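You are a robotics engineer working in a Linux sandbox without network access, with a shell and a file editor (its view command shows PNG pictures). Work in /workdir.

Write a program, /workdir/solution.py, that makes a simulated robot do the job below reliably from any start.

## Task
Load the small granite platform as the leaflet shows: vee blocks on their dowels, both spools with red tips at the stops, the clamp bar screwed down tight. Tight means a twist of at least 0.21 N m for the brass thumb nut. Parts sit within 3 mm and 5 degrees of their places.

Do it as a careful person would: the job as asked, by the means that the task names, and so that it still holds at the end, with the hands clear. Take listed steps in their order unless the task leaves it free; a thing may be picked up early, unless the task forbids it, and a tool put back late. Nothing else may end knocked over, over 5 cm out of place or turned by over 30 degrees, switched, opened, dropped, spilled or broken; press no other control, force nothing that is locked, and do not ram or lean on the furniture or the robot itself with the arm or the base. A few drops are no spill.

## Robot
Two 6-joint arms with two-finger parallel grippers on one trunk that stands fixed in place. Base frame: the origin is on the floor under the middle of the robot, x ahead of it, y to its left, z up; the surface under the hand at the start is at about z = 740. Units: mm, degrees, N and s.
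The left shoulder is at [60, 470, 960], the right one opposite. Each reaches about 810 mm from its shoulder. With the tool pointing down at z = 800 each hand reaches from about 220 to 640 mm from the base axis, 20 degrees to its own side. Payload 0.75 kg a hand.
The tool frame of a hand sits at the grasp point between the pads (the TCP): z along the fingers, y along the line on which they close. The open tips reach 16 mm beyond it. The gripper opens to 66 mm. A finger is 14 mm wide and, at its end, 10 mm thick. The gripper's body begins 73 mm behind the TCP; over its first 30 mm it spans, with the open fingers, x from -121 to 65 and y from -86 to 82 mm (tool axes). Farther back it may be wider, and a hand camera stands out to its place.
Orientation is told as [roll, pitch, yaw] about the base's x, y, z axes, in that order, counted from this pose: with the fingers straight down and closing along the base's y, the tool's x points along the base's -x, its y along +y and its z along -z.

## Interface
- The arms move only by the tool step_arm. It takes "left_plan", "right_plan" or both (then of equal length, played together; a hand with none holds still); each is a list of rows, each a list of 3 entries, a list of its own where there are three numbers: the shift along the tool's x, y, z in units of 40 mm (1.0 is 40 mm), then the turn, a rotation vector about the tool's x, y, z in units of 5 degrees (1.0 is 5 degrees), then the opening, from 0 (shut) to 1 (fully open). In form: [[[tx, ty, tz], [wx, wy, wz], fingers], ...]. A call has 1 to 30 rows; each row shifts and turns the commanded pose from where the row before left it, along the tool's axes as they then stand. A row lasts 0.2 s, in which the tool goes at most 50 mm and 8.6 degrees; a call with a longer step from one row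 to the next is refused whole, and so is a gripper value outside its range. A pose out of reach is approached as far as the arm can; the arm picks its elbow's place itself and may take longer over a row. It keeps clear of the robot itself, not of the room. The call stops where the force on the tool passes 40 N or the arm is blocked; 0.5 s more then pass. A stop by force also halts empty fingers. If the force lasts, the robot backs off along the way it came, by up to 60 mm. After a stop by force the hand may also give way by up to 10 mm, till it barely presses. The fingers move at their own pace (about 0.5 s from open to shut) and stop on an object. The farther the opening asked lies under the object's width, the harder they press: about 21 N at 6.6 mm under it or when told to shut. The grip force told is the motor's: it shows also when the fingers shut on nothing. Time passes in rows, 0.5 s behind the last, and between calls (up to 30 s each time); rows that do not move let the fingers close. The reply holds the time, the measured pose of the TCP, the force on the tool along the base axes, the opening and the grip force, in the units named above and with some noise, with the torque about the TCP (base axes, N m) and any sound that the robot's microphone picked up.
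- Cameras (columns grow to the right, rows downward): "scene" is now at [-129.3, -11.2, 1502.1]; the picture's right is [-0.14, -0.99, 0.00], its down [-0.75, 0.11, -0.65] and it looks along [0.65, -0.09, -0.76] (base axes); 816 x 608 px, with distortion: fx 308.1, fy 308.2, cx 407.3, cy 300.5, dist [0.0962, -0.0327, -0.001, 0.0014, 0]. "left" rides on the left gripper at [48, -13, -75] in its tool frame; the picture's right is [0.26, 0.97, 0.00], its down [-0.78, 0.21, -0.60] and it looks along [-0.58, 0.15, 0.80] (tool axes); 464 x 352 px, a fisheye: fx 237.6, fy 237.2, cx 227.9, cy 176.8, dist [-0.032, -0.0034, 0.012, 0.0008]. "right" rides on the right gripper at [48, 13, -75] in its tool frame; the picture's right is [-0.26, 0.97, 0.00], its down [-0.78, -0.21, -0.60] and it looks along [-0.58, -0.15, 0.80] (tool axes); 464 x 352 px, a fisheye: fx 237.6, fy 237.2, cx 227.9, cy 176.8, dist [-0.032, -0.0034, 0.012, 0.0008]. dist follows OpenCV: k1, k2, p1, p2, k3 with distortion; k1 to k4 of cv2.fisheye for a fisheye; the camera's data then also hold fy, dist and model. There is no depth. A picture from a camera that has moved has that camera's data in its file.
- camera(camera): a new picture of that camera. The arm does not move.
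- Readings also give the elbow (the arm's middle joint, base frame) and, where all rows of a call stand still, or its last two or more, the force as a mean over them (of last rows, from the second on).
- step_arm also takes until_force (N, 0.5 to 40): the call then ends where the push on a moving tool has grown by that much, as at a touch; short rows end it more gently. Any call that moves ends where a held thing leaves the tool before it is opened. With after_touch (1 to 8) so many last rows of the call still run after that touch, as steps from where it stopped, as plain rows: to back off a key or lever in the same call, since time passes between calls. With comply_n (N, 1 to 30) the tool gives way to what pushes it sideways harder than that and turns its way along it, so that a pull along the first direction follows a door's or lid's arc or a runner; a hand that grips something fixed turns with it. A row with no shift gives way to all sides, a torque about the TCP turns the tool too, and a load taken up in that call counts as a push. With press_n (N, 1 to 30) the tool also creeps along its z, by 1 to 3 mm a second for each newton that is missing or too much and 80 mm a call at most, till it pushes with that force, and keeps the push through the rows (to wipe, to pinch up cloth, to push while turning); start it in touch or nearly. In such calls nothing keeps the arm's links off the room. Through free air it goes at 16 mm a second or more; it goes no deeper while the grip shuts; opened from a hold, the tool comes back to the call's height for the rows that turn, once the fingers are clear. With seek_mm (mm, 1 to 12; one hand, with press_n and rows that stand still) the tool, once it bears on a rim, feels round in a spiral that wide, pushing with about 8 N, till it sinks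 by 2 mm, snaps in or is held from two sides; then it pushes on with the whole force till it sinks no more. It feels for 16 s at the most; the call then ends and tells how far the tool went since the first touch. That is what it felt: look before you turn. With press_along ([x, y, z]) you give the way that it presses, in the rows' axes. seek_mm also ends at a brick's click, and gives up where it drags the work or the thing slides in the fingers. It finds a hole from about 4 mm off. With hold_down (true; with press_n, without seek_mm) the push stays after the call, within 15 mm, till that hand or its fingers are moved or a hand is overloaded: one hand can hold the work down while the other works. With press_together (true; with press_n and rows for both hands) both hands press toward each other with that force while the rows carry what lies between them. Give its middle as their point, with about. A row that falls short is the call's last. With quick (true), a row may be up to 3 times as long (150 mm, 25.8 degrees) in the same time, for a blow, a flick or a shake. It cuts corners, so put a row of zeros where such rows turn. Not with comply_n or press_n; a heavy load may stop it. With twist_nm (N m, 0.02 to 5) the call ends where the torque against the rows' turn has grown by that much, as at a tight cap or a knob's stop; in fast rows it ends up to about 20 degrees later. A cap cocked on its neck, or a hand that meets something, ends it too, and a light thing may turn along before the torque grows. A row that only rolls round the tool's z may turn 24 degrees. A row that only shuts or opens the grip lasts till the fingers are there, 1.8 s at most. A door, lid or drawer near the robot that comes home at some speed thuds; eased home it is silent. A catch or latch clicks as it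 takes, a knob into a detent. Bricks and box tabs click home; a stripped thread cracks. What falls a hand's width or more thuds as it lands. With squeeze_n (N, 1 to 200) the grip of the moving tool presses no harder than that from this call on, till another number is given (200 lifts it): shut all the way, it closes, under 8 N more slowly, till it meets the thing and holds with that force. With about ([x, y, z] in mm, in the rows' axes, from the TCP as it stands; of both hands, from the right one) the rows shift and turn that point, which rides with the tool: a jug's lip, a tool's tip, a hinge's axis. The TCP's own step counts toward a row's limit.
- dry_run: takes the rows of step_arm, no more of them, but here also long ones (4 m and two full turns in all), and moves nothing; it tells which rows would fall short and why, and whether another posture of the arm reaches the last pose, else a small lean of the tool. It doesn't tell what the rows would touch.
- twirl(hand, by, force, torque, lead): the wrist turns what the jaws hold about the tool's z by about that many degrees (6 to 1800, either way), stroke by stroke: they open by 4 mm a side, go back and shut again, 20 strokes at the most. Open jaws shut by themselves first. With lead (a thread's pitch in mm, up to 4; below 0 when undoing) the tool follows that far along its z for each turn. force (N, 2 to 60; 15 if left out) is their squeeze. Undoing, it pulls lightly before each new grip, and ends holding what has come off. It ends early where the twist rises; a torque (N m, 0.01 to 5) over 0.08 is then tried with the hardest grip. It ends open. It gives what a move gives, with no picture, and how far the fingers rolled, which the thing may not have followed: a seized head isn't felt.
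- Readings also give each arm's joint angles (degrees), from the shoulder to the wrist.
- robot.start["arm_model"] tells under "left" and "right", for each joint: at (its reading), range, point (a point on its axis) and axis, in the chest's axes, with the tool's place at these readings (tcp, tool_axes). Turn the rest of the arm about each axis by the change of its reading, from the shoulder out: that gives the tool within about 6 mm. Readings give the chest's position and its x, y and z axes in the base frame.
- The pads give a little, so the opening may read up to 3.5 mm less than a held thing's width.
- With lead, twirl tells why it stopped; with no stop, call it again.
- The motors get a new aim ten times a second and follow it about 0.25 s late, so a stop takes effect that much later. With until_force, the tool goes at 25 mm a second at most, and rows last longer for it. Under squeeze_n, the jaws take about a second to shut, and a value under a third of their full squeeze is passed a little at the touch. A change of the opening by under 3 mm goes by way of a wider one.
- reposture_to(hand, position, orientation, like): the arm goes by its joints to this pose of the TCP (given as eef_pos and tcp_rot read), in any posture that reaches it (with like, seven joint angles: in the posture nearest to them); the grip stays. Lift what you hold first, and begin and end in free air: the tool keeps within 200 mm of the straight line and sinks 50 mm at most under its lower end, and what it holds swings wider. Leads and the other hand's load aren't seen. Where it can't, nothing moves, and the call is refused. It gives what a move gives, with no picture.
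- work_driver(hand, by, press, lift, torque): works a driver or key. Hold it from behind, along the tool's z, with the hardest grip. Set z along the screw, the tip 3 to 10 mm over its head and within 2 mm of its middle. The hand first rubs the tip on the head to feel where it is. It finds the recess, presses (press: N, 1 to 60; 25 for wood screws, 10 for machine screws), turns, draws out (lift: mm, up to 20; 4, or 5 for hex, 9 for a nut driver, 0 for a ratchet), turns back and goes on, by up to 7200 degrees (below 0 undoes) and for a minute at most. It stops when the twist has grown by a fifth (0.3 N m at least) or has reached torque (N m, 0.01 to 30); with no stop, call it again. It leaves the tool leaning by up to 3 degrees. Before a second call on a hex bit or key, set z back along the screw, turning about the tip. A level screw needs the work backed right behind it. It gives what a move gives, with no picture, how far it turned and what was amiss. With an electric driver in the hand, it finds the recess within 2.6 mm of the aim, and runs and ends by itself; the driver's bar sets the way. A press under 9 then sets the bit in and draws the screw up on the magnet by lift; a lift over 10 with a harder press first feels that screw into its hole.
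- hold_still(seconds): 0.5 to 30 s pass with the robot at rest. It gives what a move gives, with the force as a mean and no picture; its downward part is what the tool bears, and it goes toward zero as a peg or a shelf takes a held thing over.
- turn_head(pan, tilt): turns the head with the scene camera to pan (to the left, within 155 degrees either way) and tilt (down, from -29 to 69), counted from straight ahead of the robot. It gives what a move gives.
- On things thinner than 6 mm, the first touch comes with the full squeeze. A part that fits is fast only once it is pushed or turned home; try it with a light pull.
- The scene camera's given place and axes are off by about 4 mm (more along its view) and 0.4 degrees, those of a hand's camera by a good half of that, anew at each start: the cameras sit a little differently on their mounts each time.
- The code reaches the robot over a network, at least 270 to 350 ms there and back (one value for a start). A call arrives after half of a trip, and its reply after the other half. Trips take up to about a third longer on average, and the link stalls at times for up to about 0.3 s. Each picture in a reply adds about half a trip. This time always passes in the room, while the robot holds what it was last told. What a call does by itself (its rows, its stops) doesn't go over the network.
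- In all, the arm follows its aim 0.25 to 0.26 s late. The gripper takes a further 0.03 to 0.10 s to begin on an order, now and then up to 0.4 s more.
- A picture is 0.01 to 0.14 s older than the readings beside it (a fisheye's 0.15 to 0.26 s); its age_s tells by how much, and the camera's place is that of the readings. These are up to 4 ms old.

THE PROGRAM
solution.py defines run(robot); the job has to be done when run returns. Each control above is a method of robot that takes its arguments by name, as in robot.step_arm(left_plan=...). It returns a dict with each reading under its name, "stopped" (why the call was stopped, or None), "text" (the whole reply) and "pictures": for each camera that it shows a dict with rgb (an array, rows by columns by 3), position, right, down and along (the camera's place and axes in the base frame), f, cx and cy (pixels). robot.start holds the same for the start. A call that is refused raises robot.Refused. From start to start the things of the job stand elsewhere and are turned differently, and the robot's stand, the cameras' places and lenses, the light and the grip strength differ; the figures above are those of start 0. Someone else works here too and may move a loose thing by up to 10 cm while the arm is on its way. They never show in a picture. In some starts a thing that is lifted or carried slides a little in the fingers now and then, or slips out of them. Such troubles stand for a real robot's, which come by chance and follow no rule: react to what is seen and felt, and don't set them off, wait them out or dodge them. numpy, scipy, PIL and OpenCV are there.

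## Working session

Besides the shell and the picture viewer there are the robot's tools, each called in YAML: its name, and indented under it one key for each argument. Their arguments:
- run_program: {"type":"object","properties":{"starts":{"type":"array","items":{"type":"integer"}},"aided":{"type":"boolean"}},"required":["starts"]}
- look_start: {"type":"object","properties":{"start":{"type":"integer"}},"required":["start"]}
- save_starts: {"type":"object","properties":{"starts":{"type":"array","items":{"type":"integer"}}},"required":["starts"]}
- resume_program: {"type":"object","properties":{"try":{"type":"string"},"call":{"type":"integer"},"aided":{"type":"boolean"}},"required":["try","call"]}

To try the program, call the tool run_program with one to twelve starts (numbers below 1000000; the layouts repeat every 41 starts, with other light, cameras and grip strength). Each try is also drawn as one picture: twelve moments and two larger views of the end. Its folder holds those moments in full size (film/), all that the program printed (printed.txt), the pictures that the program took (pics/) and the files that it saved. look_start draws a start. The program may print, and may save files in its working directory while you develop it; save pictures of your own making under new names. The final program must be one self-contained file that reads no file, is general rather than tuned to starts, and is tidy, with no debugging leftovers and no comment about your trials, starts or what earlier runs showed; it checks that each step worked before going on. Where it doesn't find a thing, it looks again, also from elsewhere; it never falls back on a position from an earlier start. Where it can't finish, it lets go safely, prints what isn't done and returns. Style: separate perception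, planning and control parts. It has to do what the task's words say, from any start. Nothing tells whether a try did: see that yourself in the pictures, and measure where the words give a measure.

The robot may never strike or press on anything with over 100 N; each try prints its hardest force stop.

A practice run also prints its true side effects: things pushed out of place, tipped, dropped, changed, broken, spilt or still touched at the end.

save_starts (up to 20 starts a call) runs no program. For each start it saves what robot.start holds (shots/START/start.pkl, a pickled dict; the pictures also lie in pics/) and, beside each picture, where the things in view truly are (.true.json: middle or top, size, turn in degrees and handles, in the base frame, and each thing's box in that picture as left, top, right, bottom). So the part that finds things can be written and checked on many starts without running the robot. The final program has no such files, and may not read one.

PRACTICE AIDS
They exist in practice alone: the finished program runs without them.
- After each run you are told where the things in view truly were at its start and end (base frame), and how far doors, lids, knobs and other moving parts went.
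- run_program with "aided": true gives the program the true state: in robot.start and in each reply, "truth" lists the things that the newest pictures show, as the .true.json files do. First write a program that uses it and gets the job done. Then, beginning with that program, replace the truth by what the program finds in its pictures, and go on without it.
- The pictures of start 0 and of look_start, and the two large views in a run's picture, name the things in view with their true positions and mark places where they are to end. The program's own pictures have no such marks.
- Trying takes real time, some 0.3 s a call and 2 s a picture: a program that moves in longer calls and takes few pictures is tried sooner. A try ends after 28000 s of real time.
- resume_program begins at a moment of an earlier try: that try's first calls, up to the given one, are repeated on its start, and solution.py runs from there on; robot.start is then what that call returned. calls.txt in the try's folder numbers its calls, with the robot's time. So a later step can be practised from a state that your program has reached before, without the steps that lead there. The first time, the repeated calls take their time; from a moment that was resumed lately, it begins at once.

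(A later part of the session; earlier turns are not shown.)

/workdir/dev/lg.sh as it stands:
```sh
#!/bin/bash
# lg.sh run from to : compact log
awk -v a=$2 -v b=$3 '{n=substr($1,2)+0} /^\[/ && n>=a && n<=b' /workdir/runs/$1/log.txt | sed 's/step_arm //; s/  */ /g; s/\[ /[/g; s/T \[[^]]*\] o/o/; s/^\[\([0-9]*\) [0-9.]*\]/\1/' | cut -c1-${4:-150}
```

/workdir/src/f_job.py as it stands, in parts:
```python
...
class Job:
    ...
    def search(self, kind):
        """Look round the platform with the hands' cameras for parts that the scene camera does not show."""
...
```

```bash
cd /workdir; dev/lg.sh 027_start28 330 420 170 | grep -v -e stock -e CHECK | head -150
```

```text
330 seat right spool 0.83 186 223 [-0.1 0.1 0.3] [0.3 0.4 0.3] [0.1 0.1 0.2] True
330 filled right spool
331 . right 30 [553. -56.7 919.6] F [-10.3 -10.1 -1.6] o 65.8 0.1 
332 . right 5 [549.9 -54.1 923.2] F [-11. -9. -2.7] o 65.8 0.1 
333 seat far left vee block 0.8 37 46 [0.2 0.2 0.2] [0.1 0.5 -0.3] [1.1 0.6 1.3] True
333 seat far right vee block 1.0 69 69 [0.1 -0.1 0.3] [-0.1 -0.2 -0.4] [0.6 0.1 0.5] True
333 seat near left vee block 0.98 52 53 [0.4 0.2 -0.7] [-0.2 -0.2 -0.6] [0.4 0.4 0.8] True
333 seat near right vee block 0.99 106 107 [0.1 0.1 0. ] [-0. 0.1 -0.1] [0.2 0.1 0.4] True
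333 seat left spool 0.91 131 144 [-0.2 -0.2 0.1] [0.1 -0.2 -0.1] [0.3 0.3 0.4] True
333 seat right spool 0.83 149 179 [0.2 0.2 -0.2] [-0. -0.5 -0.3] [0.3 0.1 0.4] True
334 . right 10 [531.8 -364.6 891.6] F [9.7 2.1 -1.8] o 65.8 0.1 
335 . right 3 [531.1 -366.7 850.9] F [0.8 0.5 3.2] o 65.8 0.1 
336 found clamp bar 0.96 186 [541.2 -374.7 747.5] [540.4 -373.1 747.4] [-0. -0. 1. 739.9]
336 leg clamp bar right 2 315 clamp bar 8.9
337 . right 25 [513.7 -320.1 799.8] F [-0.9 -1.3 2.2] o 65.8 0.1 
338 . right 1 [513.5 -320.2 799.7] F [1.6 1.9 2.4] o 34.7 0.0 
339 pick clamp bar 20 share 0.95 193 [-0.5 1.1 -0.8] [0.4 0.3 0. ] [0.1 0.3 0.2]
340 . right 3 [519.7 -329.9 780.1] F [0.7 1.6 2.4] o 34.7 0.1 
341 pick clamp bar 0 share 0.87 206 [-0. -1.2 -0.5] [-0.4 0.6 0. ] [0. 0.1 0.1]
342 . right 3 [523.8 -338.8 761.5] F [-5.9 -3.4 3.5] o 34.7 0.0 
343 . right 3 [524.5 -339.3 761. ] F [-6.5 -3.1 4.4] o 21.4 23.7 
343 gripped 21.4 of 22 23.7
344 . right 3 [523. -339.5 773.7] F [6.8 4.5 -6.9] o 21.4 23.1 
345 held 21.4 moved [-0.9 0.2 -1.2] [0.3 -0.1 -0.6] F [6.8 4.5 -6.9]
346 . right 8 [523.1 -341.2 976.5] F [1.8 -0.1 -5.7] o 21.4 23.8 
347 . right 14 [320.1 -270.6 999.9] F [5.9 4.2 -0.8] o 21.4 23.5 
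348 . right 16 [571.8 -83.8 972.8] F [-14. -6.5 -3. ] o 21.4 23.6 
349 . right 4 [595.1 -72.6 912.6] F [-14.6 -5.8 -2.4] o 21.4 23.6 
350 held 21.4 moved [-0. 0.2 -0.3] [0.3 0.2 -0. ] F [-14.6 -5.8 -2.4]
351 . right 2 [593.4 -73. 897.6] F [8.5 3.7 0.1] o 21.4 23.4 
352 held 21.4 moved [0.1 -0.1 0.1] [-0. 0.1 0.2] F [8.5 3.7 0.1]
352 line up [-1. -0.9 -3.9] [-0.6 0.3 0.2]
353 . right 1 [594.9 -72.7 894.8] F [14.5 6.7 -2.4] o 21.4 23.4 
354 held 21.4 moved [0. -0. 0.] [-0. 0. 0.] F [14.5 6.7 -2.4]
354 line up [0.6 -0.2 -6. ] [0.2 0.2 -0.1]
355 . right 1 [594.9 -71.5 909.3] F [-12.5 -6.1 -2.6] o 21.4 23.8 
356 held 21.4 moved [-0. 0.1 -0.1] [-0. -0.1 -0.1] F [-12.5 -6.1 -2.6]
356 line up [0.5 1.1 9.1] [0.4 -0.3 0.3]
357 . right 2 [593.3 -73.1 889.9] F [16.5 7.2 -3. ] o 21.4 24.0 
358 held 21.4 moved [0.1 -0.2 0.1] [-0. 0.1 0.2] F [16.5 7.2 -3. ]
358 line up [-0.8 -1. -11.9] [-0.6 0.8 -0.1]
359 . right 2 [596.2 -72.1 908.2] F [16.4 8.2 -2.4] o 21.4 23.9 
360 held 21.4 moved [-0.1 0.2 -0.1] [0. -0.1 -0.3] F [16.4 8.2 -2.4]
360 line up [1.9 0.1 8.4] [0.6 -0.8 0.2]
361 . right 4 [594.9 -73.1 891.6] F [3. 1.1 1.7] o 21.4 23.9 
362 . right 17 [593.8 -72.7 891.4] F [5.3 2.6 -4. ] o 21.4 23.5 
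363 held 21.4 moved [-0.1 -0.5 0.5] [-0.4 0.6 0.4] F [5.3 2.6 -4. ]
363 seen [-0.3 -0.2 21.4] [-1.1 0.9 0.3] [5.3 2.6 -4. ]
364 . right 17 [594.9 -72. 895. ] F [4.4 1.3 -2. ] o 21.4 23.9 
365 held 21.4 moved [0.1 0.3 -0.4] [0.4 0.6 -0.2] F [4.4 1.3 -2. ]
365 seen [0.5 -0.2 24.3] [-1.4 0.2 0.1] [4.4 1.3 -2. ]
366 . right 17 [593.3 -72.3 887.7] F [10.3 6. -2.7] o 21.3 23.8 
367 held 21.3 SLID moved [-0.3 0. -0. ] [-1. 3.6 0.5] F [10.3 6. -2.7]
367 seen [-1.2 -0.8 16. ] [-5.3 1.7 0.2] [10.3 6. -2.7]
368 . right 17 [593.6 -71.7 887.5] F [17.2 7.6 -1.9] o 21.3 23.9 
369 held 21.3 moved [-0.3 0.1 0.5] [-0.1 2.3 -0.5] F [17.2 7.6 -1.9]
369 seen [-1.6 -0.2 14.7] [-7.3 1.6 0.7] [17.2 7.6 -1.9]
370 . right 17 [594.7 -71.8 890.3] F [-5.4 -2.6 -3.9] o 21.3 23.3 
371 held 21.3 moved [0.1 -0.1 -0.1] [-0.3 -0.3 -0.1] F [-5.4 -2.6 -3.9]
371 seen [-0.3 -0.4 17.5] [-7. 1.6 0.6] [-5.4 -2.6 -3.9]
372 . right 17 [594.1 -71.5 888.2] F [-3.6 -2. -3.4] o 21.3 23.4 
373 held 21.3 moved [-0.1 0.1 0.1] [-0.1 0.2 -0.2] F [-3.6 -2. -3.4]
373 seen [-1.1 -0.3 15.3] [-7.4 1.3 1. ] [-3.6 -2. -3.4]
374 . right 17 [594.1 -71.3 888.8] F [14.7 6.1 -2. ] o 21.3 23.6 
375 held 21.3 SLID moved [0. -0.1 0.1] [-0.1 0.3 0.2] F [14.7 6.1 -2. ]
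375 seen [-0.8 -0.3 15.5] [-7.9 1.7 0.3] [14.7 6.1 -2. ]
376 . right 17 [594.8 -71.7 890.2] F [-2. -3.2 -2.6] o 21.3 23.9 
377 held 21.3 moved [0. 0. -0.1] [-0.1 -0.9 -0.4] F [-2. -3.2 -2.6]
377 seen [-0.2 -0.3 17.5] [-6.8 1.2 0.7] [-2. -3.2 -2.6]
377 SETBACK the clamp bar does not go on
378 . right 6 [583.4 -73.8 884.8] F [1.4 1.6 -2.6] o 22.0 24.1 stopped in row 6 (right hand): the force on the tool passed its limit at 40 N (the readings are from after 
380 . right 6 [577.6 -76.4 893.8] F [2.8 0.4 -1.1] o 22.3 23.6 stopped in row 4 (right hand): the force on the tool passed its limit at 40 N (the readings are from after 
380 SETBACK the right hand stopped: stopped in row 4 (right hand): the force on the tool passed its limit at 40 N (the readings are from after the stop); the commanded po
381 . right 6 [572.6 -76. 900.3] F [-1.2 0.8 -1.9] o 22.5 23.9 stopped in row 6 (right hand): the force on the tool passed its limit at 40 N (the readings are from after 
383 . right 5 [562.9 -79.2 951.4] F [-12.7 -6.6 -1. ] o 0.0 18.7 stopped in row 4 (right hand): the held thing left the tool; the commanded pose is now the measured one 
383 SETBACK the right hand stopped: stopped in row 4 (right hand): the held thing left the tool; the commanded pose is now the measured one
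384 . right 15 [291.9 -426.7 1006.8] F [6.3 0.8 1.6] o 0.0 19.1 
385 survey [('clamp bar', [615.0, -42.0, 816.0], 1), ('thumb nut', [337.0, -230.0, 749.0], 1), ('thumb nut', [557.0, -234.0, 749.0], 1)] [451.6 -57.8]
386 . right 15 [549.6 -55.9 924. ] F [-9.3 -8.1 -0.2] o 66.0 0.1 
387 seat far left vee block 0.86 19 22 [0.3 0.2 0.5] [0.4 -0.6 -0.4] [1.3 0.7 1.3] True
387 seat far right vee block 1.0 51 51 [-0.1 -0.1 0.4] [0. -0.1 -0. ] [0.7 0.1 0.6] True
387 seat near left vee block 0.96 71 74 [0. 0.1 -0.4] [-0.4 0.3 -0.4] [0.4 0.4 0.8] True
387 seat near right vee block 0.6 64 107 [-0. 0.1 0.3] [0.2 -0.5 -0.2] [0.3 0.2 0.6] True
387 seat left spool 0.6 89 149 [-0.1 0. 0. ] [-0.1 -0.4 -0.1] [0.4 0.4 0.5] True
387 seat right spool 0.54 98 181 [-0. 0.3 -0.1] [-0.1 -0.3 -0.3] [0.4 0.1 0.5] True
388 . right 9 [534.6 -31.4 916.8] F [2.2 1.3 2.9] o 66.0 0.1 
389 seat far left vee block 0.28 10 36 [0.2 0.7 0.6] [1.3 0.1 -0.7] [1.6 0.4 1. ] False
390 . right 18 [290.3 -429.9 1008.7] F [5.7 1.5 0.7] o 66.0 0.1 
391 . left 17 [534.3 -10.5 917.1] F [-11.5 11.3 -0.9] o 65.8 0.0 
392 seat far left vee block 0.25 8 32 [0. -0.4 0.1] [0.1 0.1 0.1] [1.7 0.7 1.2] False
393 . left 7 [511.4 -29.3 900.3] F [2.4 -1.8 3.1] o 65.8 0.1 
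394 seat far left vee block 0.2 8 40 [0.3 -0.2 0.9] [-0.2 -0. 0. ] [1.8 0.5 1.4] False
394 SETBACK a part has left its seat
395 . left 20 [293.1 429.3 1008.3] F [5.9 -1.8 1.5] o 65.8 0.2 
396 survey [('clamp bar', [615.0, -41.0, 816.0], 1), ('thumb nut', [337.0, -230.0, 749.0], 1), ('thumb nut', [557.0, -234.0, 749.0], 1)] [451.6 -57.8]
397 . right 15 [549.6 -54.5 923.9] F [-9.6 -8. -0.7] o 66.0 0.0 
398 seat far right vee block 0.98 52 53 [-0.3 -0.2 0.4] [-0. -0.1 0.2] [0.7 0.1 0.6] True
398 seat near left vee block 0.94 29 31 [0. -0.2 -0.2] [-0.3 -0. -0.8] [0.6 0.7 1.2] True
398 seat near right vee block 0.6 64 107 [0.2 0.2 -0.2] [0.1 -0.2 -0.3] [0.3 0.2 0.6] True
398 seat left spool 0.59 84 143 [-0.3 -0.3 0.2] [0. -0.3 -0.2] [0.4 0.4 0.5] True
398 seat right spool 0.56 99 177 [0.1 0.3 -0.5] [-0.3 -0.8 -0.1] [0.4 0.1 0.5] True
399 . right 6 [565.7 -233.1 904.8] F [11. 5.3 -1.6] o 66.0 0.1 
401 . right 12 [292.2 -429.9 1009.3] F [6.1 2.3 1. ] o 66.0 0.1 
402 . left 13 [556.4 159.2 912.4] F [-13.6 6.3 -2.7] o 65.8 0.1 
404 . left 14 [292.8 430.2 1009.7] F [6.5 -0.7 0.9] o 65.8 0.1 
405 . right 16 [525.2 -61.9 898.5] F [-9.8 -8.8 -0.5] o 66.0 0.1 
407 . right 7 [415.3 -54.2 905.4] F [8.5 9.7 -0.2] o 66.0 0.1 
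409 . right 9 [631.1 -220.1 918.6] F [-10.5 -4.9 0.1] o 66.0 0.0 
410 . right 2 [631.1 -217.7 887.5] F [2. 0.7 3.2] o 66.0 0.0 
412 . right 15 [291.3 -430. 1009.1] F [5.7 1.6 0.7] o 66.0 0.0 
413 . left 15 [625.4 147.9 891.6] F [-13.6 6.5 -0.4] o 65.8 0.0 
415 . left 16 [294.1 430.2 1009.8] F [7. -1.4 0.5] o 65.8 0.0 
416 . right 7 [394.7 -305.9 908.4] F [-5.8 -3.2 0.3] o 66.0 0.0 
418 . right 7 [290.9 -430. 1009.1] F [5.7 2.1 0.9] o 66.0 0.1 
419 . left 9 [385.3 230.9 915.6] F [-6. 4.5 0. ] o 65.8 0.1 
```

View /workdir/runs/027_start28/film.png

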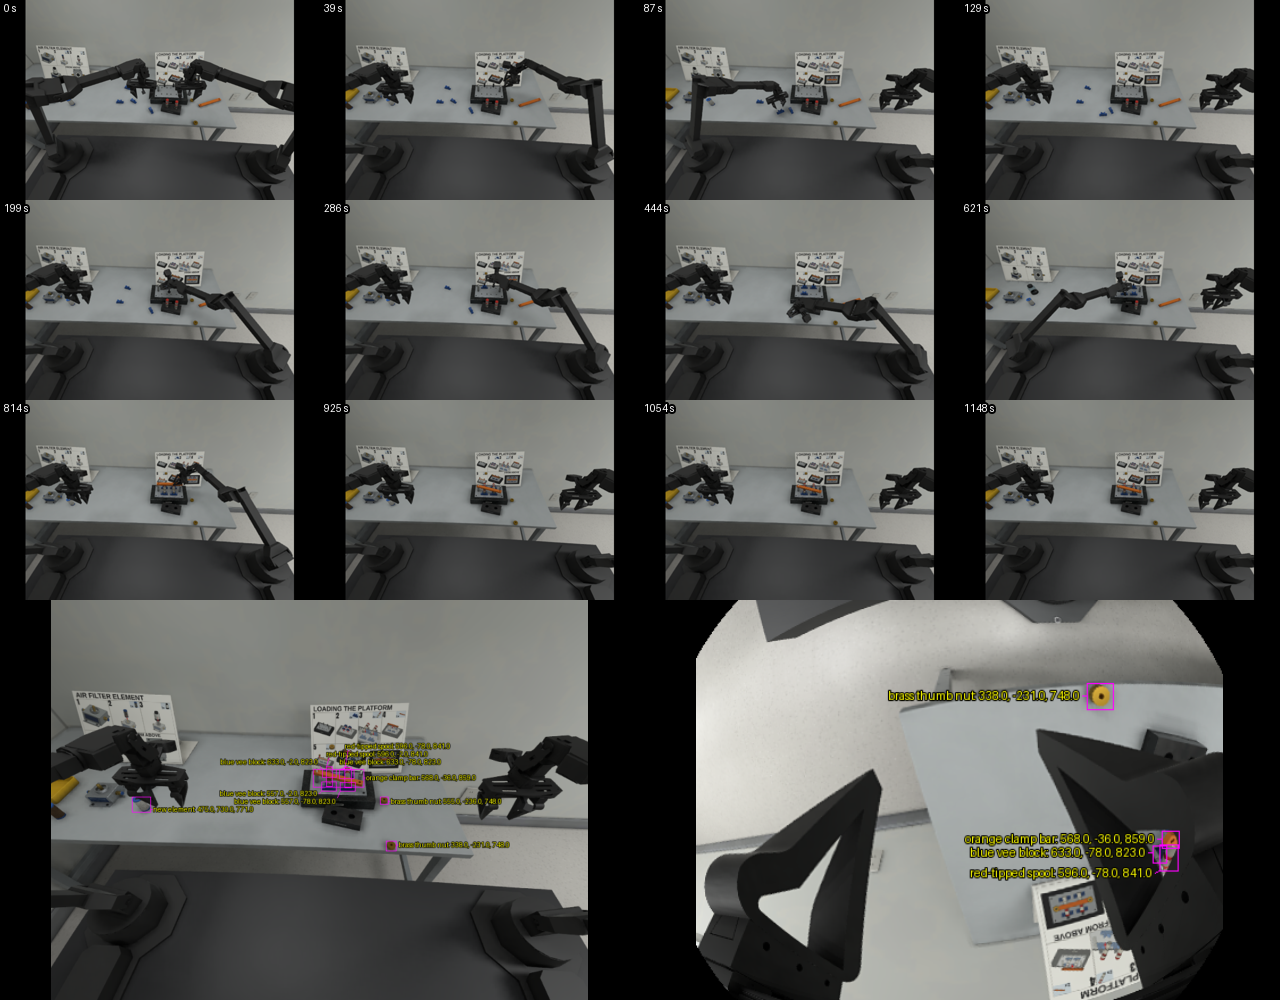

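```bash
cd /workdir; awk '{n=substr($1,2)+0} n>=349 && n<=361' runs/027_start28/log.txt | grep stock | sed 's/  */ /g' | cut -c1-330; echo; dev/lg.sh 027_start24 669 800 150 | grep -v -e stock -e CHECK | head -60
```

```text
[350 812.0] stock [ 0. -0.8 0. ] [ 0.1 -0. -0.7] [-0. 0.2 -0.3 -0.1 -0. -0.6] right J [[25.86, 61.66, 27.11, 40.64, 72.72, -65.81], [25.88, 61.51, 27.4, 40.7, 72.74, -65.23], [-0.15, 1.36, -0.4, 0.1, -0.21, -0.12], [0.15, 1.36, 0.4, 0.1, 0.21, 0.12]]
[352 814.1] stock [2.1 1. 1.9] [-0.3 0.7 -0. ] [ 0.1 0.5 -0.7 -0.6 0.6 0.4] right J [[25.88, 62.02, 29.11, 41.02, 71.61, -66.93], [25.75, 61.57, 29.78, 41.61, 71.0, -67.33], [-0.15, 0.49, 0.4, 0.1, -0.21, -0.12], [0.15, 1.36, 0.4, 0.1, 0.21, 0.12]]
[354 816.1] stock [3.9 0. 4.1] [-0.2 -0.2 0.2] [-0.1 0.1 1. 0.6 -0.7 -0.7] right J [[25.69, 62.14, 29.8, 41.99, 70.72, -67.72], [25.75, 62.01, 28.84, 41.43, 71.41, -67.03], [-0.15, 0.03, -0.13, 0.1, -0.21, -0.12], [0.15, 1.36, 0.4, 0.1, 0.21, 0.12]]
[356 818.4] stock [-7. 0.7 -5.6] [ 0.1 -0.4 -0.4] [ 0. -0.2 -1.1 0. 0.7 0.5] right J [[25.79, 61.96, 27.44, 41.51, 72.36, -66.48], [25.74, 62.2, 28.51, 41.49, 71.61, -66.97], [0.15, 0.52, -0.4, -0.1, 0.21, 0.12], [0.15, 1.36, 0.4, 0.1, 0.21, 0.12]]
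[358 823.3] stock [7.8 0.9 7.3] [-0.4 0.4 0.4] [ 0.1 0.2 1.4 0.1 -0.8 -0.6] right J [[25.84, 62.09, 30.51, 41.51, 70.54, -67.67], [25.78, 61.85, 29.14, 41.41, 71.29, -67.09], [0.1, -0.36, 0.4, -0.1, -0.21, -0.12], [0.15, 1.36, 0.4, 0.1, 0.21, 0.12]]
[360 825.7] stock [-6.1 -1.1 -5.1] [ 0.3 -0.4 -0.4] [-0. 0. -1.4 -0. 0.6 0.4] right J [[25.71, 61.62, 28.4, 41.68, 71.52, -67.21], [25.75, 61.58, 29.79, 41.68, 70.95, -67.63], [-0.15, -1.36, -0.4, 0.1, 0.21, 0.12], [0.15, 1.36, 0.4, 0.1, 0.21, 0.12]]

669 . right 6 [576.1 -146.8 957.9] F [9. 6.4 -0.3] o 40.0 0.1 
669 snug right thumb nut
670 . right 26 [291.8 -428.5 1012.4] F [6.4 1.4 1.5] o 40.0 0.2 
671 . left 23 [559.3 40.4 925.3] F [-9.8 11.3 -1.5] o 39.4 0.1 
672 . left 1 [559.8 39.5 925.4] F [-9.5 11.2 -0.3] o 39.4 0.0 
674 . left 4 [571.3 41.5 902.7] F [-10.9 10.8 0. ] o 39.4 0.1 
675 nut 0.84 108 [0.3 -0.2 -0.2] expected 0.1
676 . left 3 [578.7 42.4 887.3] F [-9.6 11.9 1.6] o 39.4 0.1 
677 . left 10 [580.3 47.4 889.3] F [-2.6 4.9 -3.7] o 28.6 28.1 stopped in row 7 (left hand): the torque grew by the amount asked; the commanded pose i
678 . left 1 [580.2 47.2 889.4] F [0.6 -0.2 -6.2] o 28.6 28.1 
679 . left 1 [580.7 47.2 890. ] F [-3.4 3. -0.9] o 40.5 0.0 
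680 . left 6 [582.1 39.7 904.8] F [-10.3 12. 0.3] o 40.5 0.0 
680 stroke 0 stopped 0
681 nut 0.77 103 [-0. -0.4 0.2] expected -0.2
682 . left 1 [581.8 39.3 904. ] F [6. -7.2 1.8] o 40.5 0.0 
683 . left 1 [581.9 39.3 901.8] F [0.2 -0.5 2.5] o 40.5 0.0 
684 . left 3 [581. 42.7 888.1] F [2.7 -3.9 2.9] o 40.5 0.1 
685 . left 1 [581.4 42.2 885.2] F [5.3 -7.2 7.7] o 40.1 0.2 
686 . left 1 [580.6 42.7 885.7] F [12.2 -13.8 1.7] o 40.4 0.7 
687 . left 3 [579. 46.6 887. ] F [8.6 -10.2 -2.8] o 28.7 27.5 
687 wring 4 0 0.09 28.7
688 . left 1 [578.7 46.7 886.8] F [-4.7 6.7 1.2] o 28.6 27.4 
689 . left 1 [578.6 46.9 885.9] F [-1.8 3.5 1.1] o 40.4 0.0 
690 . left 5 [573.9 41.1 884.9] F [-10.7 10.6 2. ] o 40.3 0.1 
691 . left 1 [576.2 40.6 885.9] F [-10.5 9.1 3.6] o 40.5 0.4 
692 . left 1 [582.1 43.3 885.2] F [1.4 -5.1 7.3] o 40.5 0.1 
693 . left 1 [581.3 44.7 885.8] F [8.8 -9.5 -1.1] o 40.7 0.6 
694 . left 1 [580.8 45.2 885.4] F [6.6 -8.9 7.9] o 40.7 0.9 
695 . left 3 [580.7 47.9 887.3] F [10.2 -12.2 0.2] o 28.7 28.0 
695 wring 4 0.5 0.34 28.7
696 . left 1 [580.7 47.8 886.9] F [1.5 -4.4 8. ] o 28.4 27.8 
697 . left 1 [580.9 49.1 884.5] F [1.1 -2. 4.3] o 40.4 0.5 
698 . left 5 [575.5 43.2 884. ] F [-18.2 15. 7.4] o 39.5 0.1 
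699 . left 1 [575.8 42.9 884. ] F [-23.8 15.7 8.7] o 39.2 0.1 
700 . left 1 [575.7 42.4 883.8] F [-25. 14.6 11. ] o 39.0 0.1 
701 . left 1 [575.9 42.3 883.6] F [-20.5 5.6 14.3] o 38.6 0.1 
702 . left 1 [575.8 42.3 883.6] F [-26.5 13.8 14.2] o 38.4 0.0 
703 . left 3 [575.3 41.6 885.8] F [2.8 -2.3 0.1] o 34.7 0.8 stopped in row 1 (left hand): the force on the tool passed its limit at 40 N (the readings
703 wring 4 1 0.19 34.7
704 . left 1 [576.1 43.4 886.1] F [-7.6 7.9 0.6] o 28.8 28.0 
705 . left 1 [576.9 42. 887.1] F [-2.5 3.8 -0.7] o 39.8 0.1 
706 . left 2 [581.3 40.1 900.5] F [-9.2 12.6 -0.1] o 39.8 0.1 
707 . left 3 [581.4 41.9 892.8] F [2.7 -2.1 2.2] o 39.8 0.0 
708 . left 2 [580. 42.5 885.1] F [7.3 -9.4 11.1] o 39.6 0.0 
709 . left 3 [579.9 47.2 887.3] F [8.3 -10.6 -1. ] o 28.8 27.7 
709 wring 4 0.25 0.14 28.8
710 . left 1 [579.8 47.2 887. ] F [-0.9 1.2 4.4] o 28.5 27.9 
711 . left 1 [579.4 47.7 884.4] F [1.8 -2.2 3.1] o 39.8 0.5 
712 . left 5 [573.5 41.5 883.7] F [-15.4 14. 4.4] o 39.0 0.0 
713 . left 1 [574. 40.8 883.5] F [-29.2 20.5 8. ] o 37.8 0.1 
714 . left 1 [574.4 40.7 883.3] F [-30.5 18.8 11.7] o 37.3 0.0 
714 SETBACK the left hand does not get to its place
715 . left 1 [574.3 40.8 883.4] F [-22.4 14.8 11.3] o 37.9 0.1 
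716 . left 1 [575. 42.9 883.2] F [-25.1 16.8 13.9] o 42.9 0.0 
717 . left 6 [562.6 50.3 919.1] F [10.2 -10.3 -1.7] o 45.8 0.1 
718 . left 24 [292.4 429.7 1007.8] F [6.6 -1.9 0.7] o 45.8 0.1 
719 survey [] [396.6 -32.5]
720 . right 15 [552. -77.6 911.8] F [-8.9 -7.8 -0.7] o 66.0 0.1 
721 seat far left vee block 0.71 5 7 [-0.1 0.2 0.1] [0.1 -0.1 0. ] [1.4 1.3 1.4] True
721 seat far right vee block 0.78 7 9 [-0.8 0.2 0.3] [0.8 -0.2 -0.1] [1.5 0.7 1.4] True
```

```bash
cd /workdir; ls dev/*.py | xargs grep -l " J " ; cat dev/t34.py | head -40; grep -h "leg clamp" runs/027*/log.txt runs/023*/log.txt | awk '{print $NF, $(NF-1), $(NF-2), $6,$7,$8}' | tr '\n' ';'
```

```text
exec(open('/workdir/dev/lib.py').read())
import re
# held-spool pictures with the nominal grip, over many starts
cases=[]
for run in sorted(glob.glob('/workdir/runs/023_start*')):
    r=os.path.basename(run);grip=None;n=0
    for l in open(run+'/log.txt'):
        m=re.match(r'\[(\d+) [\d.]+\] leg (\w+)[a-z ]* (left|right) (\d+) (\d+)',l)
        if m: grip=(m.group(3),int(m.group(4))*72+int(m.group(5))//5) if m.group(2)=='spool' else None;n=0
        m=re.match(r'\[(\d+) [\d.]+\] +held ([\d.]+)',l)
        if m and grip and n<3: cases.append((r,int(m.group(1)),grip,float(m.group(2))));n+=1
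cases+= [('023_start10',c,('left',124),21.5) for c in (168,172,255,263)]
print(len(cases))
data=[]
jobs={}
for r,call,(side,g),op in cases:
    if r not in jobs:
        cks=sorted(int(f.split('_')[-1][:-4]) for f in glob.glob(f'/workdir/runs/{r}/ck_*.pkl'));jobs[r]=load_ck(r,cks[min(4,len(cks)-1)])
    job=jobs[r];hand=job.hands[side=='right'];pic=pic_of(r,call);s=Sight(pic,hand.calibration,op+2,job.room)
    job.room.loose=[]
    data.append((r,call,pic,s.covers+job.room.bodies(s.camera),hand.calibration.mount,inv(SPOOL.grips[g])))
old=edge_rule
def test(name,k,least):
    global edge_rule
    def rule(a,b):
        if a=='steel' and b in('plate','none'): return 'x',1,least
        return old(a,b)
    edge_rule=rule;sh=[];ps=[];bad=[]
    for r,call,pic,others,mount,g in data:
        pic.channels['x']=pic.channels['orange']-k*pic.channels['light']
        f=max((Fit(pic,SPOOL.shape,mount@g,others,mount@shift(PAD),[2,1,2,.6,2,2],rr,2.5) for rr in ((4,3,2),(12,8,5,3,2))),key=lambda f:f.share)
        sh.append(f.share);ps.append(inv(mount)@f.pose)
        w=Fit(pic,SPOOL.shape,mount@g@shift(0,0,22)@turn(1,.5),others,mount@shift(PAD),[2,1,2,.6,2,2],(4,3,2),2.5);bad.append(w.share)
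    d=[untwist(inv(a)@b) for a,b,x,y in zip(ps,ps[1:],cases,cases[1:]) if x[0]==y[0] and x[2]==y[2] and y[1]-x[1]<6]
    print(name,'share pct',np.percentile(sh,[0,5,25,50]),'wrong',np.percentile(bad,[50,95,100]),'repeat mm',np.percentile(norm(np.array(d)[:,:3],axis=1),[50,90]),'deg',deg(np.percentile(norm(np.array(d)[:,3:5],axis=1),[50,90])))
for k,least in ((0,4),(0,2.5),(.05,4),(.1,4),(.1,6),(.2,5),(.2,8),(.4,8)): test((k,least),k,least)
0.9 bar clamp right 6 30;0.3 bar clamp right 5 20;12.6 None 0 right 5 0;9.9 bar clamp left 2 315;28.2 None 305 right 2 305;12.9 bar clamp left 2 305;11.0 bar clamp right 2 310;8.7 None 0 right 5 0;6.6 bar clamp left 8 35;2.7 bar clamp right 8 35;0.8 bar clamp right 6 30;8.9 bar clamp right 2 315;0.3 bar clamp right 5 20;0.4 bar clamp right 5 20;1.0 bar clamp right 4 330;1.0 bar clamp left 4 335;0.3 bar clamp right 5 20;0.5 bar clamp left 5 20;1.2 bar clamp right 6 35;0.4 bar clamp right 5 20;0.4 bar clamp right 5 20;4.1 bar clamp right 1 320;0.4 bar clamp right 5 20;1.1 bar clamp right 5 35;3.2 None 0 left 6 0;5.9 None 350 left 4 350;7.0 None 20 left 6 20;7.4 None 350 left 4 350;
```

```bash
cd /workdir; cat > dev/t36.py <<'EOF'
import glob,re,json,numpy as np
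np.set_printoptions(precision=2,suppress=True,linewidth=200)
R=[]
for run in sorted(glob.glob('/workdir/runs/027_start*')+glob.glob('/workdir/runs/023_start*')):
    prev=None;calls=[];held=False
    for l in open(run+'/log.txt'):
        if ' stock ' in l:
            side='left' if ' left J' in l else 'right';J=np.array(json.loads(l.split(' J ')[1]))
            if prev and prev[0]==side and len(calls)==1 and calls[0][0]<=3 and calls[0][2]<12:
                R.append((run[-7:],calls[0][0],prev[1],J))
            prev=(side,J);calls=[]
        elif ' . step_arm' in l:
            m=re.search(r'step_arm (\w+) (\d+) \[.*?\] F \[(.*?)\]',l);F=[float(x) for x in m.group(3).split()]
            calls.append((int(m.group(2)),m.group(1),F[2]))
print(len(R))
q0=np.array([r[2][0] for r in R]);q=np.array([r[3][0] for r in R]);g=np.array([r[3][1] for r in R]);n=np.array([r[1] for r in R])
s0=np.array([r[2][2] for r in R]);s1=np.array([r[3][2] for r in R]);g0=np.array([r[2][1] for r in R])
d=g-q0;over=(q-g)*np.sign(d)
for j in (1,2,4):
  print('joint',j)
  for lo,hi in ((12,32),(32,42),(42,60),(60,170)):
    out=[]
    for a,b in ((.1,.3),(.3,.7),(.7,1.4),(1.4,3),(3,9)):
        for rev in (0,1):
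            m=(q0[:,2]>=lo)&(q0[:,2]<hi)&(abs(d[:,j])>=a)&(abs(d[:,j])<b)&((np.sign(d[:,j])!=np.sign(s0[:,j]))==rev)
            out.append('%5.2f±%.2f(%3d)'%(over[m,j].mean(),over[m,j].std(),m.sum()) if m.sum()>2 else '      -        ')
    print(lo,hi,' '.join(out))
EOF
python3 dev/t36.py
```

```text
1582
joint 1
12 32  0.80±0.55(  3) -0.17±0.05(  3) -0.04±0.22(  6)  0.55±0.66(  3)  0.28±0.40(  5)       -               -          0.43±0.78(  4)       -               -        
32 42  0.10±0.19(  6) -0.35±0.42(  6)  0.04±0.39( 17) -0.43±0.33( 12)  0.06±0.25( 16)       -          0.09±0.34( 15)       -          0.36±0.35(  4)       -        
42 60  0.05±0.16( 85) -0.12±0.19( 59)  0.05±0.25( 94) -0.13±0.28( 36) -0.00±0.23(124) -0.29±0.29( 11) -0.04±0.28( 74) -0.27±0.33( 37) -0.02±0.28( 21)       -        
60 170 -0.03±0.10( 48) -0.06±0.18( 27) -0.11±0.24( 26) -0.27±0.09( 13) -0.05±0.22( 33) -0.27±0.18( 10) -0.03±0.18(226) -0.24±0.20(245) -0.04±0.16(131) -0.08±0.19( 22)
joint 2
12 32       -               -          0.31±0.46(  5)       -         -0.02±0.91(  4) -0.66±1.68(  3)       -         -0.51±1.03(  6)       -               -        
32 42 -0.21±0.59(  3) -0.02±0.66(  4)  0.38±0.60(  4) -0.40±0.83(  4)  0.27±0.42( 11) -0.50±0.56(  7) -0.23±0.60( 10) -0.03±0.58(  3) -0.32±0.81( 14) -0.11±0.50( 16)
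42 60  0.06±0.27( 75)  0.05±0.31( 66)  0.08±0.34( 68)  0.05±0.35( 42) -0.01±0.45( 59) -0.03±0.47( 33) -0.15±0.44( 87) -0.17±0.54( 61)  0.01±0.47( 31) -0.36±0.55( 41)
60 170  0.07±0.21(105)  0.06±0.21(115) -0.01±0.27( 88) -0.00±0.28(106) -0.01±0.30( 56)  0.05±0.27( 41) -0.15±0.34( 55) -0.04±0.26( 52) -0.07±0.33( 33) -0.06±0.40( 19)
joint 4
12 32  0.02±0.81(  3)       -         -0.42±0.31(  3)       -               -         -0.06±0.75(  8)  0.18±1.06(  4)       -               -               -        
32 42  0.47±0.42(  8)  0.07±0.59(  8)  0.03±0.22(  3)  0.20±0.43(  4)  0.53±0.46(  4)       -         -0.19±0.38( 11)       -         -0.19±0.37( 24) -0.13±0.31( 12)
42 60  0.11±0.26( 67) -0.03±0.31( 67)  0.11±0.39( 42)  0.03±0.44( 36) -0.05±0.32( 41) -0.06±0.31( 27) -0.06±0.36(115) -0.09±0.36( 37) -0.09±0.36( 83) -0.26±0.41( 34)
60 170  0.10±0.24( 48) -0.01±0.22( 33)  0.10±0.28( 38) -0.05±0.23( 39)  0.01±0.23( 57) -0.04±0.24( 67) -0.09±0.28(147) -0.02±0.25(186) -0.13±0.29(122) -0.06±0.28( 33)
```

```bash
cd /workdir; for r in 22 23 24 25; do echo == $r; grep -v -e stock -e ' \. ' -e held runs/027_start$r/log.txt | sed -n '/leg clamp.*bar [0-9.]*$/,/filled clamp/p' | sed 's/  */ /g; s/\[ /[/g' | grep -v -e pick -e gripped | cut -c1-110; done
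```

```text
== 22
[270 631.5] leg clamp bar left 2 315 clamp bar 9.9
[284 657.0] platform not seen
[286 661.7] line up [2. 1.2 15.8] [-0.4 -1.6 -0.1]
[288 664.3] line up [-1.7 0.7 -23.4] [0.7 1.8 -0.1]
[290 672.0] line up [-1.4 0.2 -5.9] [0.2 0.7 -0.3]
[292 674.3] line up [1.5 1.2 -0.9] [0.2 0.4 0.1]
[294 676.4] line up [0.8 -0.7 0.6] [0.2 -0.2 -0.3]
[297 683.6] seen [-0.1 0. 18.6] [0.6 0.1 -0.2] [0.7 0. -4.7]
[304 699.1] seat clamp bar 1.0 116 116 [0.3 -0.6 0.7] [0.1 -0.1 -0. ] [0.1 1.7 0.5] True
[304 699.1] filled clamp bar
== 23
[297 767.2] leg clamp bar left 2 305 clamp bar 12.9
[312 800.3] line up [-0.2 0.1 2.6] [0.2 0.2 0.2]
[315 807.2] seen [-1.1 0.9 13.9] [0.6 -0.6 -0.3] [23.2 -13.8 -5.5]
[322 827.4] seat clamp bar 0.94 157 167 [0.1 0.7 0.7] [0.2 -0.5 -0.1] [0.1 0.4 0.2] True
[322 827.4] filled clamp bar
== 24
[363 891.5] leg clamp bar right 2 310 clamp bar 11.0
[381 934.4] line up [1.8 -0.7 -4.1] [-0.8 -0.2 -1.1]
[383 940.6] line up [-3.4 -1.2 -1.7] [0.2 0.2 0.9]
[385 942.8] line up [-0.3 0.1 2.3] [1.1 1.5 0.9]
[387 946.1] line up [0.8 -1.6 -0.7] [-0.4 0.4 0.8]
[389 948.4] line up [0.6 -1.9 -1. ] [-0.6 0.9 0.5]
[392 955.6] seen [-2.2 -0.3 25.3] [-3. -0.4 -0.2] [2.6 1.5 -2.1]
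[394 961.5] seen [-1.3 -0.4 21.9] [-3.7 -0.3 -0.2] [14.6 5.5 -3.1]
[396 966.9] seen [-1.2 -0.6 19.8] [-3.8 -0.4 0.6] [10.2 4.8 -4.6]
[398 972.6] seen [-0.1 -0.2 20.4] [-4.1 -0.4 -0.3] [3.5 1.4 -4.7]
[400 978.1] seen [-0.8 0.1 18.8] [-3.9 -0.1 0.3] [16. 6.7 -2.2]
[402 983.5] seen [-0.3 -0.2 19. ] [-3.8 -0.2 0. ] [14.2 5.4 -3.8]
[404 988.9] seen [-1. -0.5 18.4] [-3.6 -0.2 0.5] [-1.4 0.4 -5.5]
[406 994.3] seen [0.1 0.8 26.1] [-3.4 -0.8 0.2] [-5.8 -3.3 -3.3]
[409 998.7] line up [-0. -2. 1.5] [-0.1 -0.3 -0.7]
[411 1000.9] line up [-0.3 -0.3 1.3] [0.4 0.1 -0.2]
[414 1008.0] seen [-0.6 -0.6 23.2] [0.3 -1.3 0.2] [0.7 3.2 -7.9]
[416 1013.3] seen [-0.1 -0.5 21.1] [0.2 -0.5 0. ] [2.3 0.9 -3.5]
[423 1029.1] seat clamp bar 0.97 139 144 [1.1 1.6 -1. ] [0.4 -1.2 -0.2] [0.1 0.4 0.2] True
[423 1029.1] filled clamp bar
== 25
[318 757.1] leg clamp bar left 8 35 clamp bar 6.6
[333 787.8] line up [1.4 -1. -4.4] [0. -1.1 0.4]
[335 789.9] line up [1. 1.4 1.5] [-0.6 -0.9 0.5]
[337 792.1] line up [-0.3 0.1 -5.4] [-0.9 -0.1 0.6]
[339 794.4] line up [-0.1 0.1 6.4] [-1.2 -1.6 0.7]
[341 796.6] line up [4.3 0.4 0.5] [-0.9 -1.7 1.2]
[344 804.2] seen [2.2 -1.2 27.3] [-0.3 -1.1 1.1] [-12.3 5.2 0.7]
[346 809.4] seen [-0.6 0.6 18.8] [-1.4 -0.9 0.2] [-16.1 6. -2. ]
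[353 825.1] seat clamp bar 0.97 138 142 [-0.7 0.4 0.2] [0.6 -0.5 -0.2] [0.1 0.4 1.3] True
[353 825.1] filled clamp bar
```

```bash
cd /workdir; for r in runs/027_start*; do echo $r $(grep -h wring $r/log.txt | awk '{printf "%s:%s ", $4,$6}'); done; dev/lg.sh 027_start22 636 910 150 | grep -v -e stock -e CHECK -e ' seat ' -e ' \. ' | tr '\n' ';' | cut -c1-2500
```

```text
runs/027_start20 4:0.33 4:0.43 4:0.53 4:0.18 4:0.39 4:0.21 4:0.22 4:0.21 4:0.5 4:0.44 4:0.1 4:0.46 4:0.37 4:0.57 4:0.58 4:0.58
runs/027_start21 4:0.17 4:0.47 4:0.41 4:0.29 4:0.54 4:0.47 4:0.34 4:0.15 4:0.08 4:0.29 4:0.41 4:0.13 4:0.31 4:0.15 4:0.3 4:0.12
runs/027_start22 4:0.27 4:0.16 4:0.21 4:0.2 4:0.18 4:0.3 4:0.17 4:0.33 4:0.22 4:0.16 4:0.23 4:0.58 4:0.53 4:0.43 4:0.61 4:0.52 4:0.46 4:0.58 4:0.22 4:0.48 4:0.52 4:0.49 4:0.46 4:0.48 4:0.38 4:0.53 4:0.53 4:0.41 4:0.48 4:0.46 4:0.61 4:0.48 4:0.45 4:0.56 4:0.47 4:0.49 4:0.6 4:0.44 4:0.56 4:0.52 4:0.3 4:0.5 4:0.47 4:0.39 4:0.45 4:-0.06 4:0.42 4:-0.02
runs/027_start23 4:0.42 4:0.32 4:0.41 4:0.5 4:0.37 4:0.52 4:0.26 4:0.46 4:0.67 4:0.51 4:0.21 4:0.77 4:0.14 4:0.4 4:0.28 4:0.57
runs/027_start24 4:0.09 4:0.34 4:0.19 4:0.14 4:0.34 4:0.32 4:0.38 4:0.66 4:0.38 4:0.39 4:0.45 4:0.42 4:0.2 4:0.17 4:0.55 4:0.22 4:0.15 4:0.19 4:0.17 4:0.48 4:0.14 4:0.21 4:0.14 4:0.39 4:0.24 4:0.22 4:0.36 4:0.6
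runs/027_start25 4:0.22 4:0.15 4:0.14 4:0.49 4:0.49 4:0.36 4:0.64 4:0.32 4:0.53 4:0.14 4:0.31 4:0.72 4:0.37 4:0.48 4:0.66 4:0.59
runs/027_start26 4:0.23 4:0.46 4:0.39 4:0.32 4:0.5 4:0.08 4:0.48 4:0.27 4:0.5 4:0.41 4:0.28 4:0.33 4:0.7 4:0.14 4:0.41 4:0.21
runs/027_start27 4:0.45 4:0.22 4:0.07 4:0.42 4:0.25 4:0.4 4:0.28 4:0.35 4:0.3 4:0.3 4:0.24 4:0.43 4:0.29 4:0.27 4:0.39 4:0.35
runs/027_start28
runs/027_start29 4:0.37 4:0.21 4:0.15 4:0.37 4:0.08 4:0.47 4:0.29 4:0.43 4:0.12 4:0.13 4:0.16 4:0.1 4:0.0 4:0.31 4:0.16 4:0.16
runs/027_start30 4:0.35 4:0.33 4:0.22 4:0.42 4:0.32 4:0.25 4:0.36 4:0.39 4:0.27 4:0.17 4:0.37 4:0.15 4:0.23 4:0.18 4:0.28 4:0.21
runs/027_start31 4:0.18 4:0.12 4:0.22 4:0.08 4:0.14 4:0.36 4:0.1 4:0.17 4:0.29 4:0.46 4:0.34 4:0.37 4:0.58 4:0.34 4:0.43 4:0.37
636 tight left thumb nut;642 nut 0.7 82 [-0.3 0.1 0.1] expected 0.2;647 stroke 0 stopped 0.1;648 nut 0.61 73 [-0.1 -0.1 -0.4] expected 0.1;653 wring 4 0 0.22 28.0;658 wring 4 0.5 0.16 28.0;662 wring 4 1 0.23 27.3;666 wring 4 0.25 0.58 28.0;670 wring 4 0.75 0.53 27.8;674 wring 4 0 0.43 28.4;678 wring 4 0.5 0.61 28.2;682 wring 4 0.25 0.52 28.4;694 stroke 1 stopped 0;695 nut 0.62 84 [-0.4 -0.1 0.7] expected -0.4;700 wring 4 0 0.46 28.3;705 wring 4 0.5 0.58 28.1;709 wring 4 1 0.22 28.4;713 wring 4 0.25 0.48 28.4;717 wring 4 0.75 0.52 28.2;721 wring 4 0 0.49 28.1;725 wring 4 0.5 0.46 28.3;729 wring 4 0.25 0.48 28.4;738 nut 0.69 78 [0.1 0.2 -0.7] expected 0.6;744 stroke 3 stopped 0;745 nut 0.6 84 [-0. -0. -0.] expected -0.7;750 wring 4 0 0.38 28.4;755 wring 4 0.5 0.53 28.5;759 wring 4 1 0.53 28.1;763 wring 4 0.25 0.41 28.5;767 wring 4 0.75 0.48 27.9;771 wring 4 0 0.46 28.1;775 wring 4 0.5 0.61 28.3;779 wring 4 0.25 0.48 28.4;783 SETBACK the nut does not get tight;788 survey [] [403. -20.1];803 nut 0.68 75 [-0.1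 0.2 -0.2] expected -0.0;808 stroke 0 stopped 0;809 nut 0.63 74 [-0. 0.1 -0.4] expected -0.2;814 wring 4 0 0.45 28.3;818 wring 4 0.5 0.56 28.3;822 wring 4 1 0.47 28.0;826 wring 4 0.25 0.49 28.4;830 wring 4 0.75 0.6 28.4;834 wring 4 0 0.44 28.2;838 wring 4 0.5 0.56 28.5;842 wring 4 0.25 0.52 28.6;849 nut 0.59 85 [0. 0.2 -0.2] expected 0.0;853 nut 0.66 94 [-0.3 -0.2 0.5] expected 0.0;857 stroke 6 stopped 0.5;858 nut 0.6 86 [-0.6 -0.6 1.3] expected 0.5;861 wring 4 0 0.3 28.4;867 wring 4 0.5 0.5 28.6;871 wring 4 1 0.47 28.1;875 wring 4 0.25 0.39 28.7;879 wring 4 0.75 0.45 28.5;883 wring 4 0 -0.06 28.2;887 wring 4 0.5 0.42 28.5;891 wring 4 0.25 -0.02 28.2;899 tight right thumb nut;
```

```bash
cd /workdir; dev/lg.sh 027_start22 680 700 190 | grep -v -e stock -e CHECK; echo; dev/lg.sh 027_start22 728 740 190 | grep -v -e stock -e CHECK;  dev/lg.sh 027_start22 842 858 190 | grep -v -e stock -e CHECK; echo; dev/lg.sh 027_start24 782 1080 130 | grep -v -e stock -e CHECK -e ' seat ' | grep -e SETB -e wring -e "nut " -e stroke | tr '\n' ';'; tail -5 runs/027_start24/calls.txt; ls runs/027_start24 | grep -v -e jpg -e pkl
```

```text
680 . right 1 [580. -38. 877.3] F [0.1 -1.3 0.9] o 40.1 0.1 
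681 . right 7 [586.9 -42. 879.4] F [10.6 10.7 -3. ] o 40.1 0.1 
682 . right 3 [580.8 -37.6 876.4] F [-23.4 -22.6 7.3] o 28.4 32.1 
682 wring 4 0.25 0.52 28.4
683 . right 1 [580.7 -37.4 876.4] F [-5.6 -4.4 10.5] o 28.1 31.8 
684 . right 1 [580.2 -38.2 877.3] F [0.5 -0.3 0.1] o 40.2 0.1 
685 . right 5 [588. -42.5 882. ] F [10.8 11.3 -1.8] o 40.2 0.0 
686 . right 9 [580.1 -34.4 876.9] F [8.5 12.3 4.2] o 40.2 0.0 stopped in row 7 (right hand): the torque grew by the amount asked; the commanded pose is now the measured one 
687 . right 1 [579.1 -33.9 876.2] F [10.3 13.2 1.4] o 40.4 0.1 
688 . right 1 [579. -34. 876.2] F [10.6 13.6 -0.2] o 40.5 0.1 
689 . right 5 [590.8 -42.6 904.3] F [11.2 11.3 -2.6] o 40.4 0.2 
690 . right 3 [587.4 -42.9 885.6] F [-0.9 -1.4 2.3] o 40.4 0.1 
691 . right 9 [587.1 -42.6 883.8] F [2.3 3.4 4.8] o 28.9 32.1 stopped in row 2 (right hand): the torque grew by the amount asked; the commanded pose is now the measured one 
692 . right 1 [587.2 -42.6 883.9] F [2.5 3.4 2. ] o 28.9 32.0 
693 . right 1 [587. -42.5 884.5] F [3.5 4.3 -0.9] o 40.1 0.1 
694 . right 1 [587.7 -42.9 890.8] F [11. 9.9 -1.8] o 40.1 0.1 
694 stroke 1 stopped 0
695 nut 0.62 84 [-0.4 -0.1 0.7] expected -0.4
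696 . right 1 [587.6 -42.6 893.5] F [6.7 6.4 -2.6] o 40.1 0.1 
697 . right 1 [589.6 -43.3 894.3] F [-2.3 -1.3 1.6] o 40.1 0.0 
698 . right 2 [586.5 -41.3 884.7] F [-9.4 -10.1 -0.3] o 40.1 0.0 
699 . right 1 [586.8 -41.8 880.4] F [-9.5 -7.2 0.8] o 40.1 0.2 
700 . right 3 [581.2 -38.1 876.8] F [-20.6 -20.3 5.8] o 28.3 32.5 
700 wring 4 0 0.46 28.3

728 . right 7 [587. -42.5 878.1] F [10.5 9.4 -2.8] o 40.1 0.1 
729 . right 3 [580.4 -37.9 875.9] F [-21.6 -19.9 6.8] o 28.4 31.5 
729 wring 4 0.25 0.48 28.4
730 . right 1 [580.4 -37.6 875.9] F [-0.4 2.6 10.6] o 28.2 32.1 
731 . right 1 [579.8 -38.1 876.7] F [0.4 0.8 0.8] o 40.1 0.1 
732 . right 5 [586.7 -42.7 882.3] F [10.2 9.5 -1.8] o 40.1 0.0 
733 . right 9 [587. -42.2 882.8] F [11.1 10.2 -2.1] o 40.2 0.1 
734 . right 9 [582.8 -36.3 878.2] F [9.6 10.8 5.3] o 40.1 0.1 stopped in row 7 (right hand): the torque grew by the amount asked; the commanded pose is now the measured one 
735 . right 1 [582.9 -36.3 878.3] F [7.4 7.8 1.1] o 40.2 0.0 
736 . right 1 [582.8 -36.4 878.4] F [7.6 7.4 -0.2] o 40.2 0.0 
737 . right 5 [589.3 -42. 903.6] F [10.7 10.5 -2.1] o 40.3 0.0 
738 nut 0.69 78 [0.1 0.2 -0.7] expected 0.6
739 . right 3 [584.5 -42.7 885. ] F [-3.9 -3.4 0.7] o 40.3 0.1 
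740 . right 1 [586.3 -42.5 884.5] F [-9.4 -8. 1.5] o 40.3 0.0 
842 . right 3 [580.6 -37.8 876.5] F [-21.5 -20. 6.7] o 28.6 31.5 
842 wring 4 0.25 0.52 28.6
843 . right 1 [580.5 -37.6 876.5] F [0.5 3.5 10.6] o 28.0 31.9 
844 . right 1 [580.4 -38.4 877.2] F [-0.7 -0.1 0.4] o 40.2 0.2 
845 . right 5 [587.2 -42.8 881.9] F [9.9 10.4 -2.3] o 40.2 0.0 
846 . right 9 [588. -41.5 883.1] F [11. 11. -2.1] o 39.6 0.1 
847 . right 9 [587. -42.7 882.4] F [10.3 10.8 -1.9] o 39.6 0.1 
848 . right 9 [587.9 -41.9 884.1] F [11. 10.1 -1. ] o 39.6 0.0 
849 nut 0.59 85 [0. 0.2 -0.2] expected 0.0
850 . right 9 [587.3 -42.8 883. ] F [8.9 8.3 -2.4] o 39.6 0.0 
851 . right 9 [586.9 -41.5 884. ] F [10. 9.5 -0.8] o 39.6 0.0 
852 . right 9 [586.8 -42.7 882.9] F [10.8 10.2 -2.1] o 39.6 0.1 
853 nut 0.66 94 [-0.3 -0.2 0.5] expected 0.0
854 . right 9 [586.7 -43.3 883. ] F [1.4 2.4 5.7] o 29.0 31.4 stopped in row 3 (right hand): the torque grew by the amount asked; the commanded pose is now the measured one 
855 . right 1 [586.8 -43.3 883.1] F [5. 4.7 2.6] o 28.6 32.6 
856 . right 1 [587.3 -42.8 883.5] F [5.8 5.6 -0.9] o 39.6 0.1 
857 . right 1 [587.2 -42.9 882.8] F [7.7 7.2 -1.8] o 39.6 0.2 
857 stroke 6 stopped 0.5
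858 nut 0.6 86 [-0.6 -0.6 1.3] expected 0.5

788 nut 0.87 111 [0.4 -0.2 -0. ] expected 0.2;794 stroke 1 stopped 0.0;795 nut 0.77 103 [-0.1 -0.4 0.1] expected 0.0;800 wring 4 0 0.2 29.2;804 wring 4 0.5 0.17 29.0;808 wring 4 1 0.55 28.9;813 SETBACK the left hand does not get to its place;833 nut 0.8 97 [0.2 -0.2 0.2] expected 0.1;839 stroke 1 stopped 0.0;840 nut 0.79 104 [0. -0.4 -0. ] expected 0.0;846 wring 4 0 0.22 29.2;853 wring 4 0.5 0.15 28.8;858 SETBACK the left hand does not get to its place;879 nut 0.86 107 [0.4 -0.1 -0.2] expected -0.0;885 stroke 1 stopped 0.0;886 nut 0.78 105 [0. -0.4 0.1] expected 0.0;890 wring 4 0 0.19 29.2;894 wring 4 0.5 0.17 29.0;898 wring 4 1 0.48 28.3;906 wring 4 0.25 0.14 29.1;911 SETBACK the left hand met something: stopped in row 1 (left hand): the force on the tool passed its limit at 40 N (the reading;931 nut 0.84 101 [0.4 -0.2 -0.4] expected 0.1;936 stroke 0 stopped 0;937 nut 0.76 101 [0. -0.3 -0.1] expected -0.4;942 wring 4 0 0.21 29.0;946 wring 4 0.5 0.14 28.9;950 wring 4 1 0.39 28.5;955 SETBACK the left hand met something: stopped in row 2 (left hand): the force on the tool passed its limit at 40 N (the reading;975 nut 0.86 107 [0.2 -0.2 -0.1] expected -0.1;982 stroke 1 stopped 0.0;983 nut 0.76 100 [-0.2 -0.4 0.2] expected 0.0;988 wring 4 0 0.24 29.0;994 wring 4 0.5 0.22 29.1;999 SETBACK the left hand does not get to its place;1019 nut 0.86 107 [0.2 -0.1 -0.2] expected 0.2;1025 stroke 1 stopped 0.0;1026 nut 0.79 105 [-0. -0.4 -0. ] expected 0.0;1032 wring 4 0 0.36 28.8;1037 SETBACK the left hand does not get to its place;1057 nut 0.87 108 [0.2 -0.1 -0. ] expected -0.0;1063 stroke 0 stopped 0;1064 nut 0.81 110 [0.1 -0.3 -0.2] expected -0.0;1071 wring 4 0 0.6 28.8;1076 SETBACK the left hand does not get to its place;1076 2433.2 s step_arm
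1077 2434.3 s step_arm
1078 2435.6 s step_arm
1079 2437.7 s step_arm
1080 2443.4 s step_arm
calls.txt
film
film.png
log.txt
pics
printed.txt
solution.py
```

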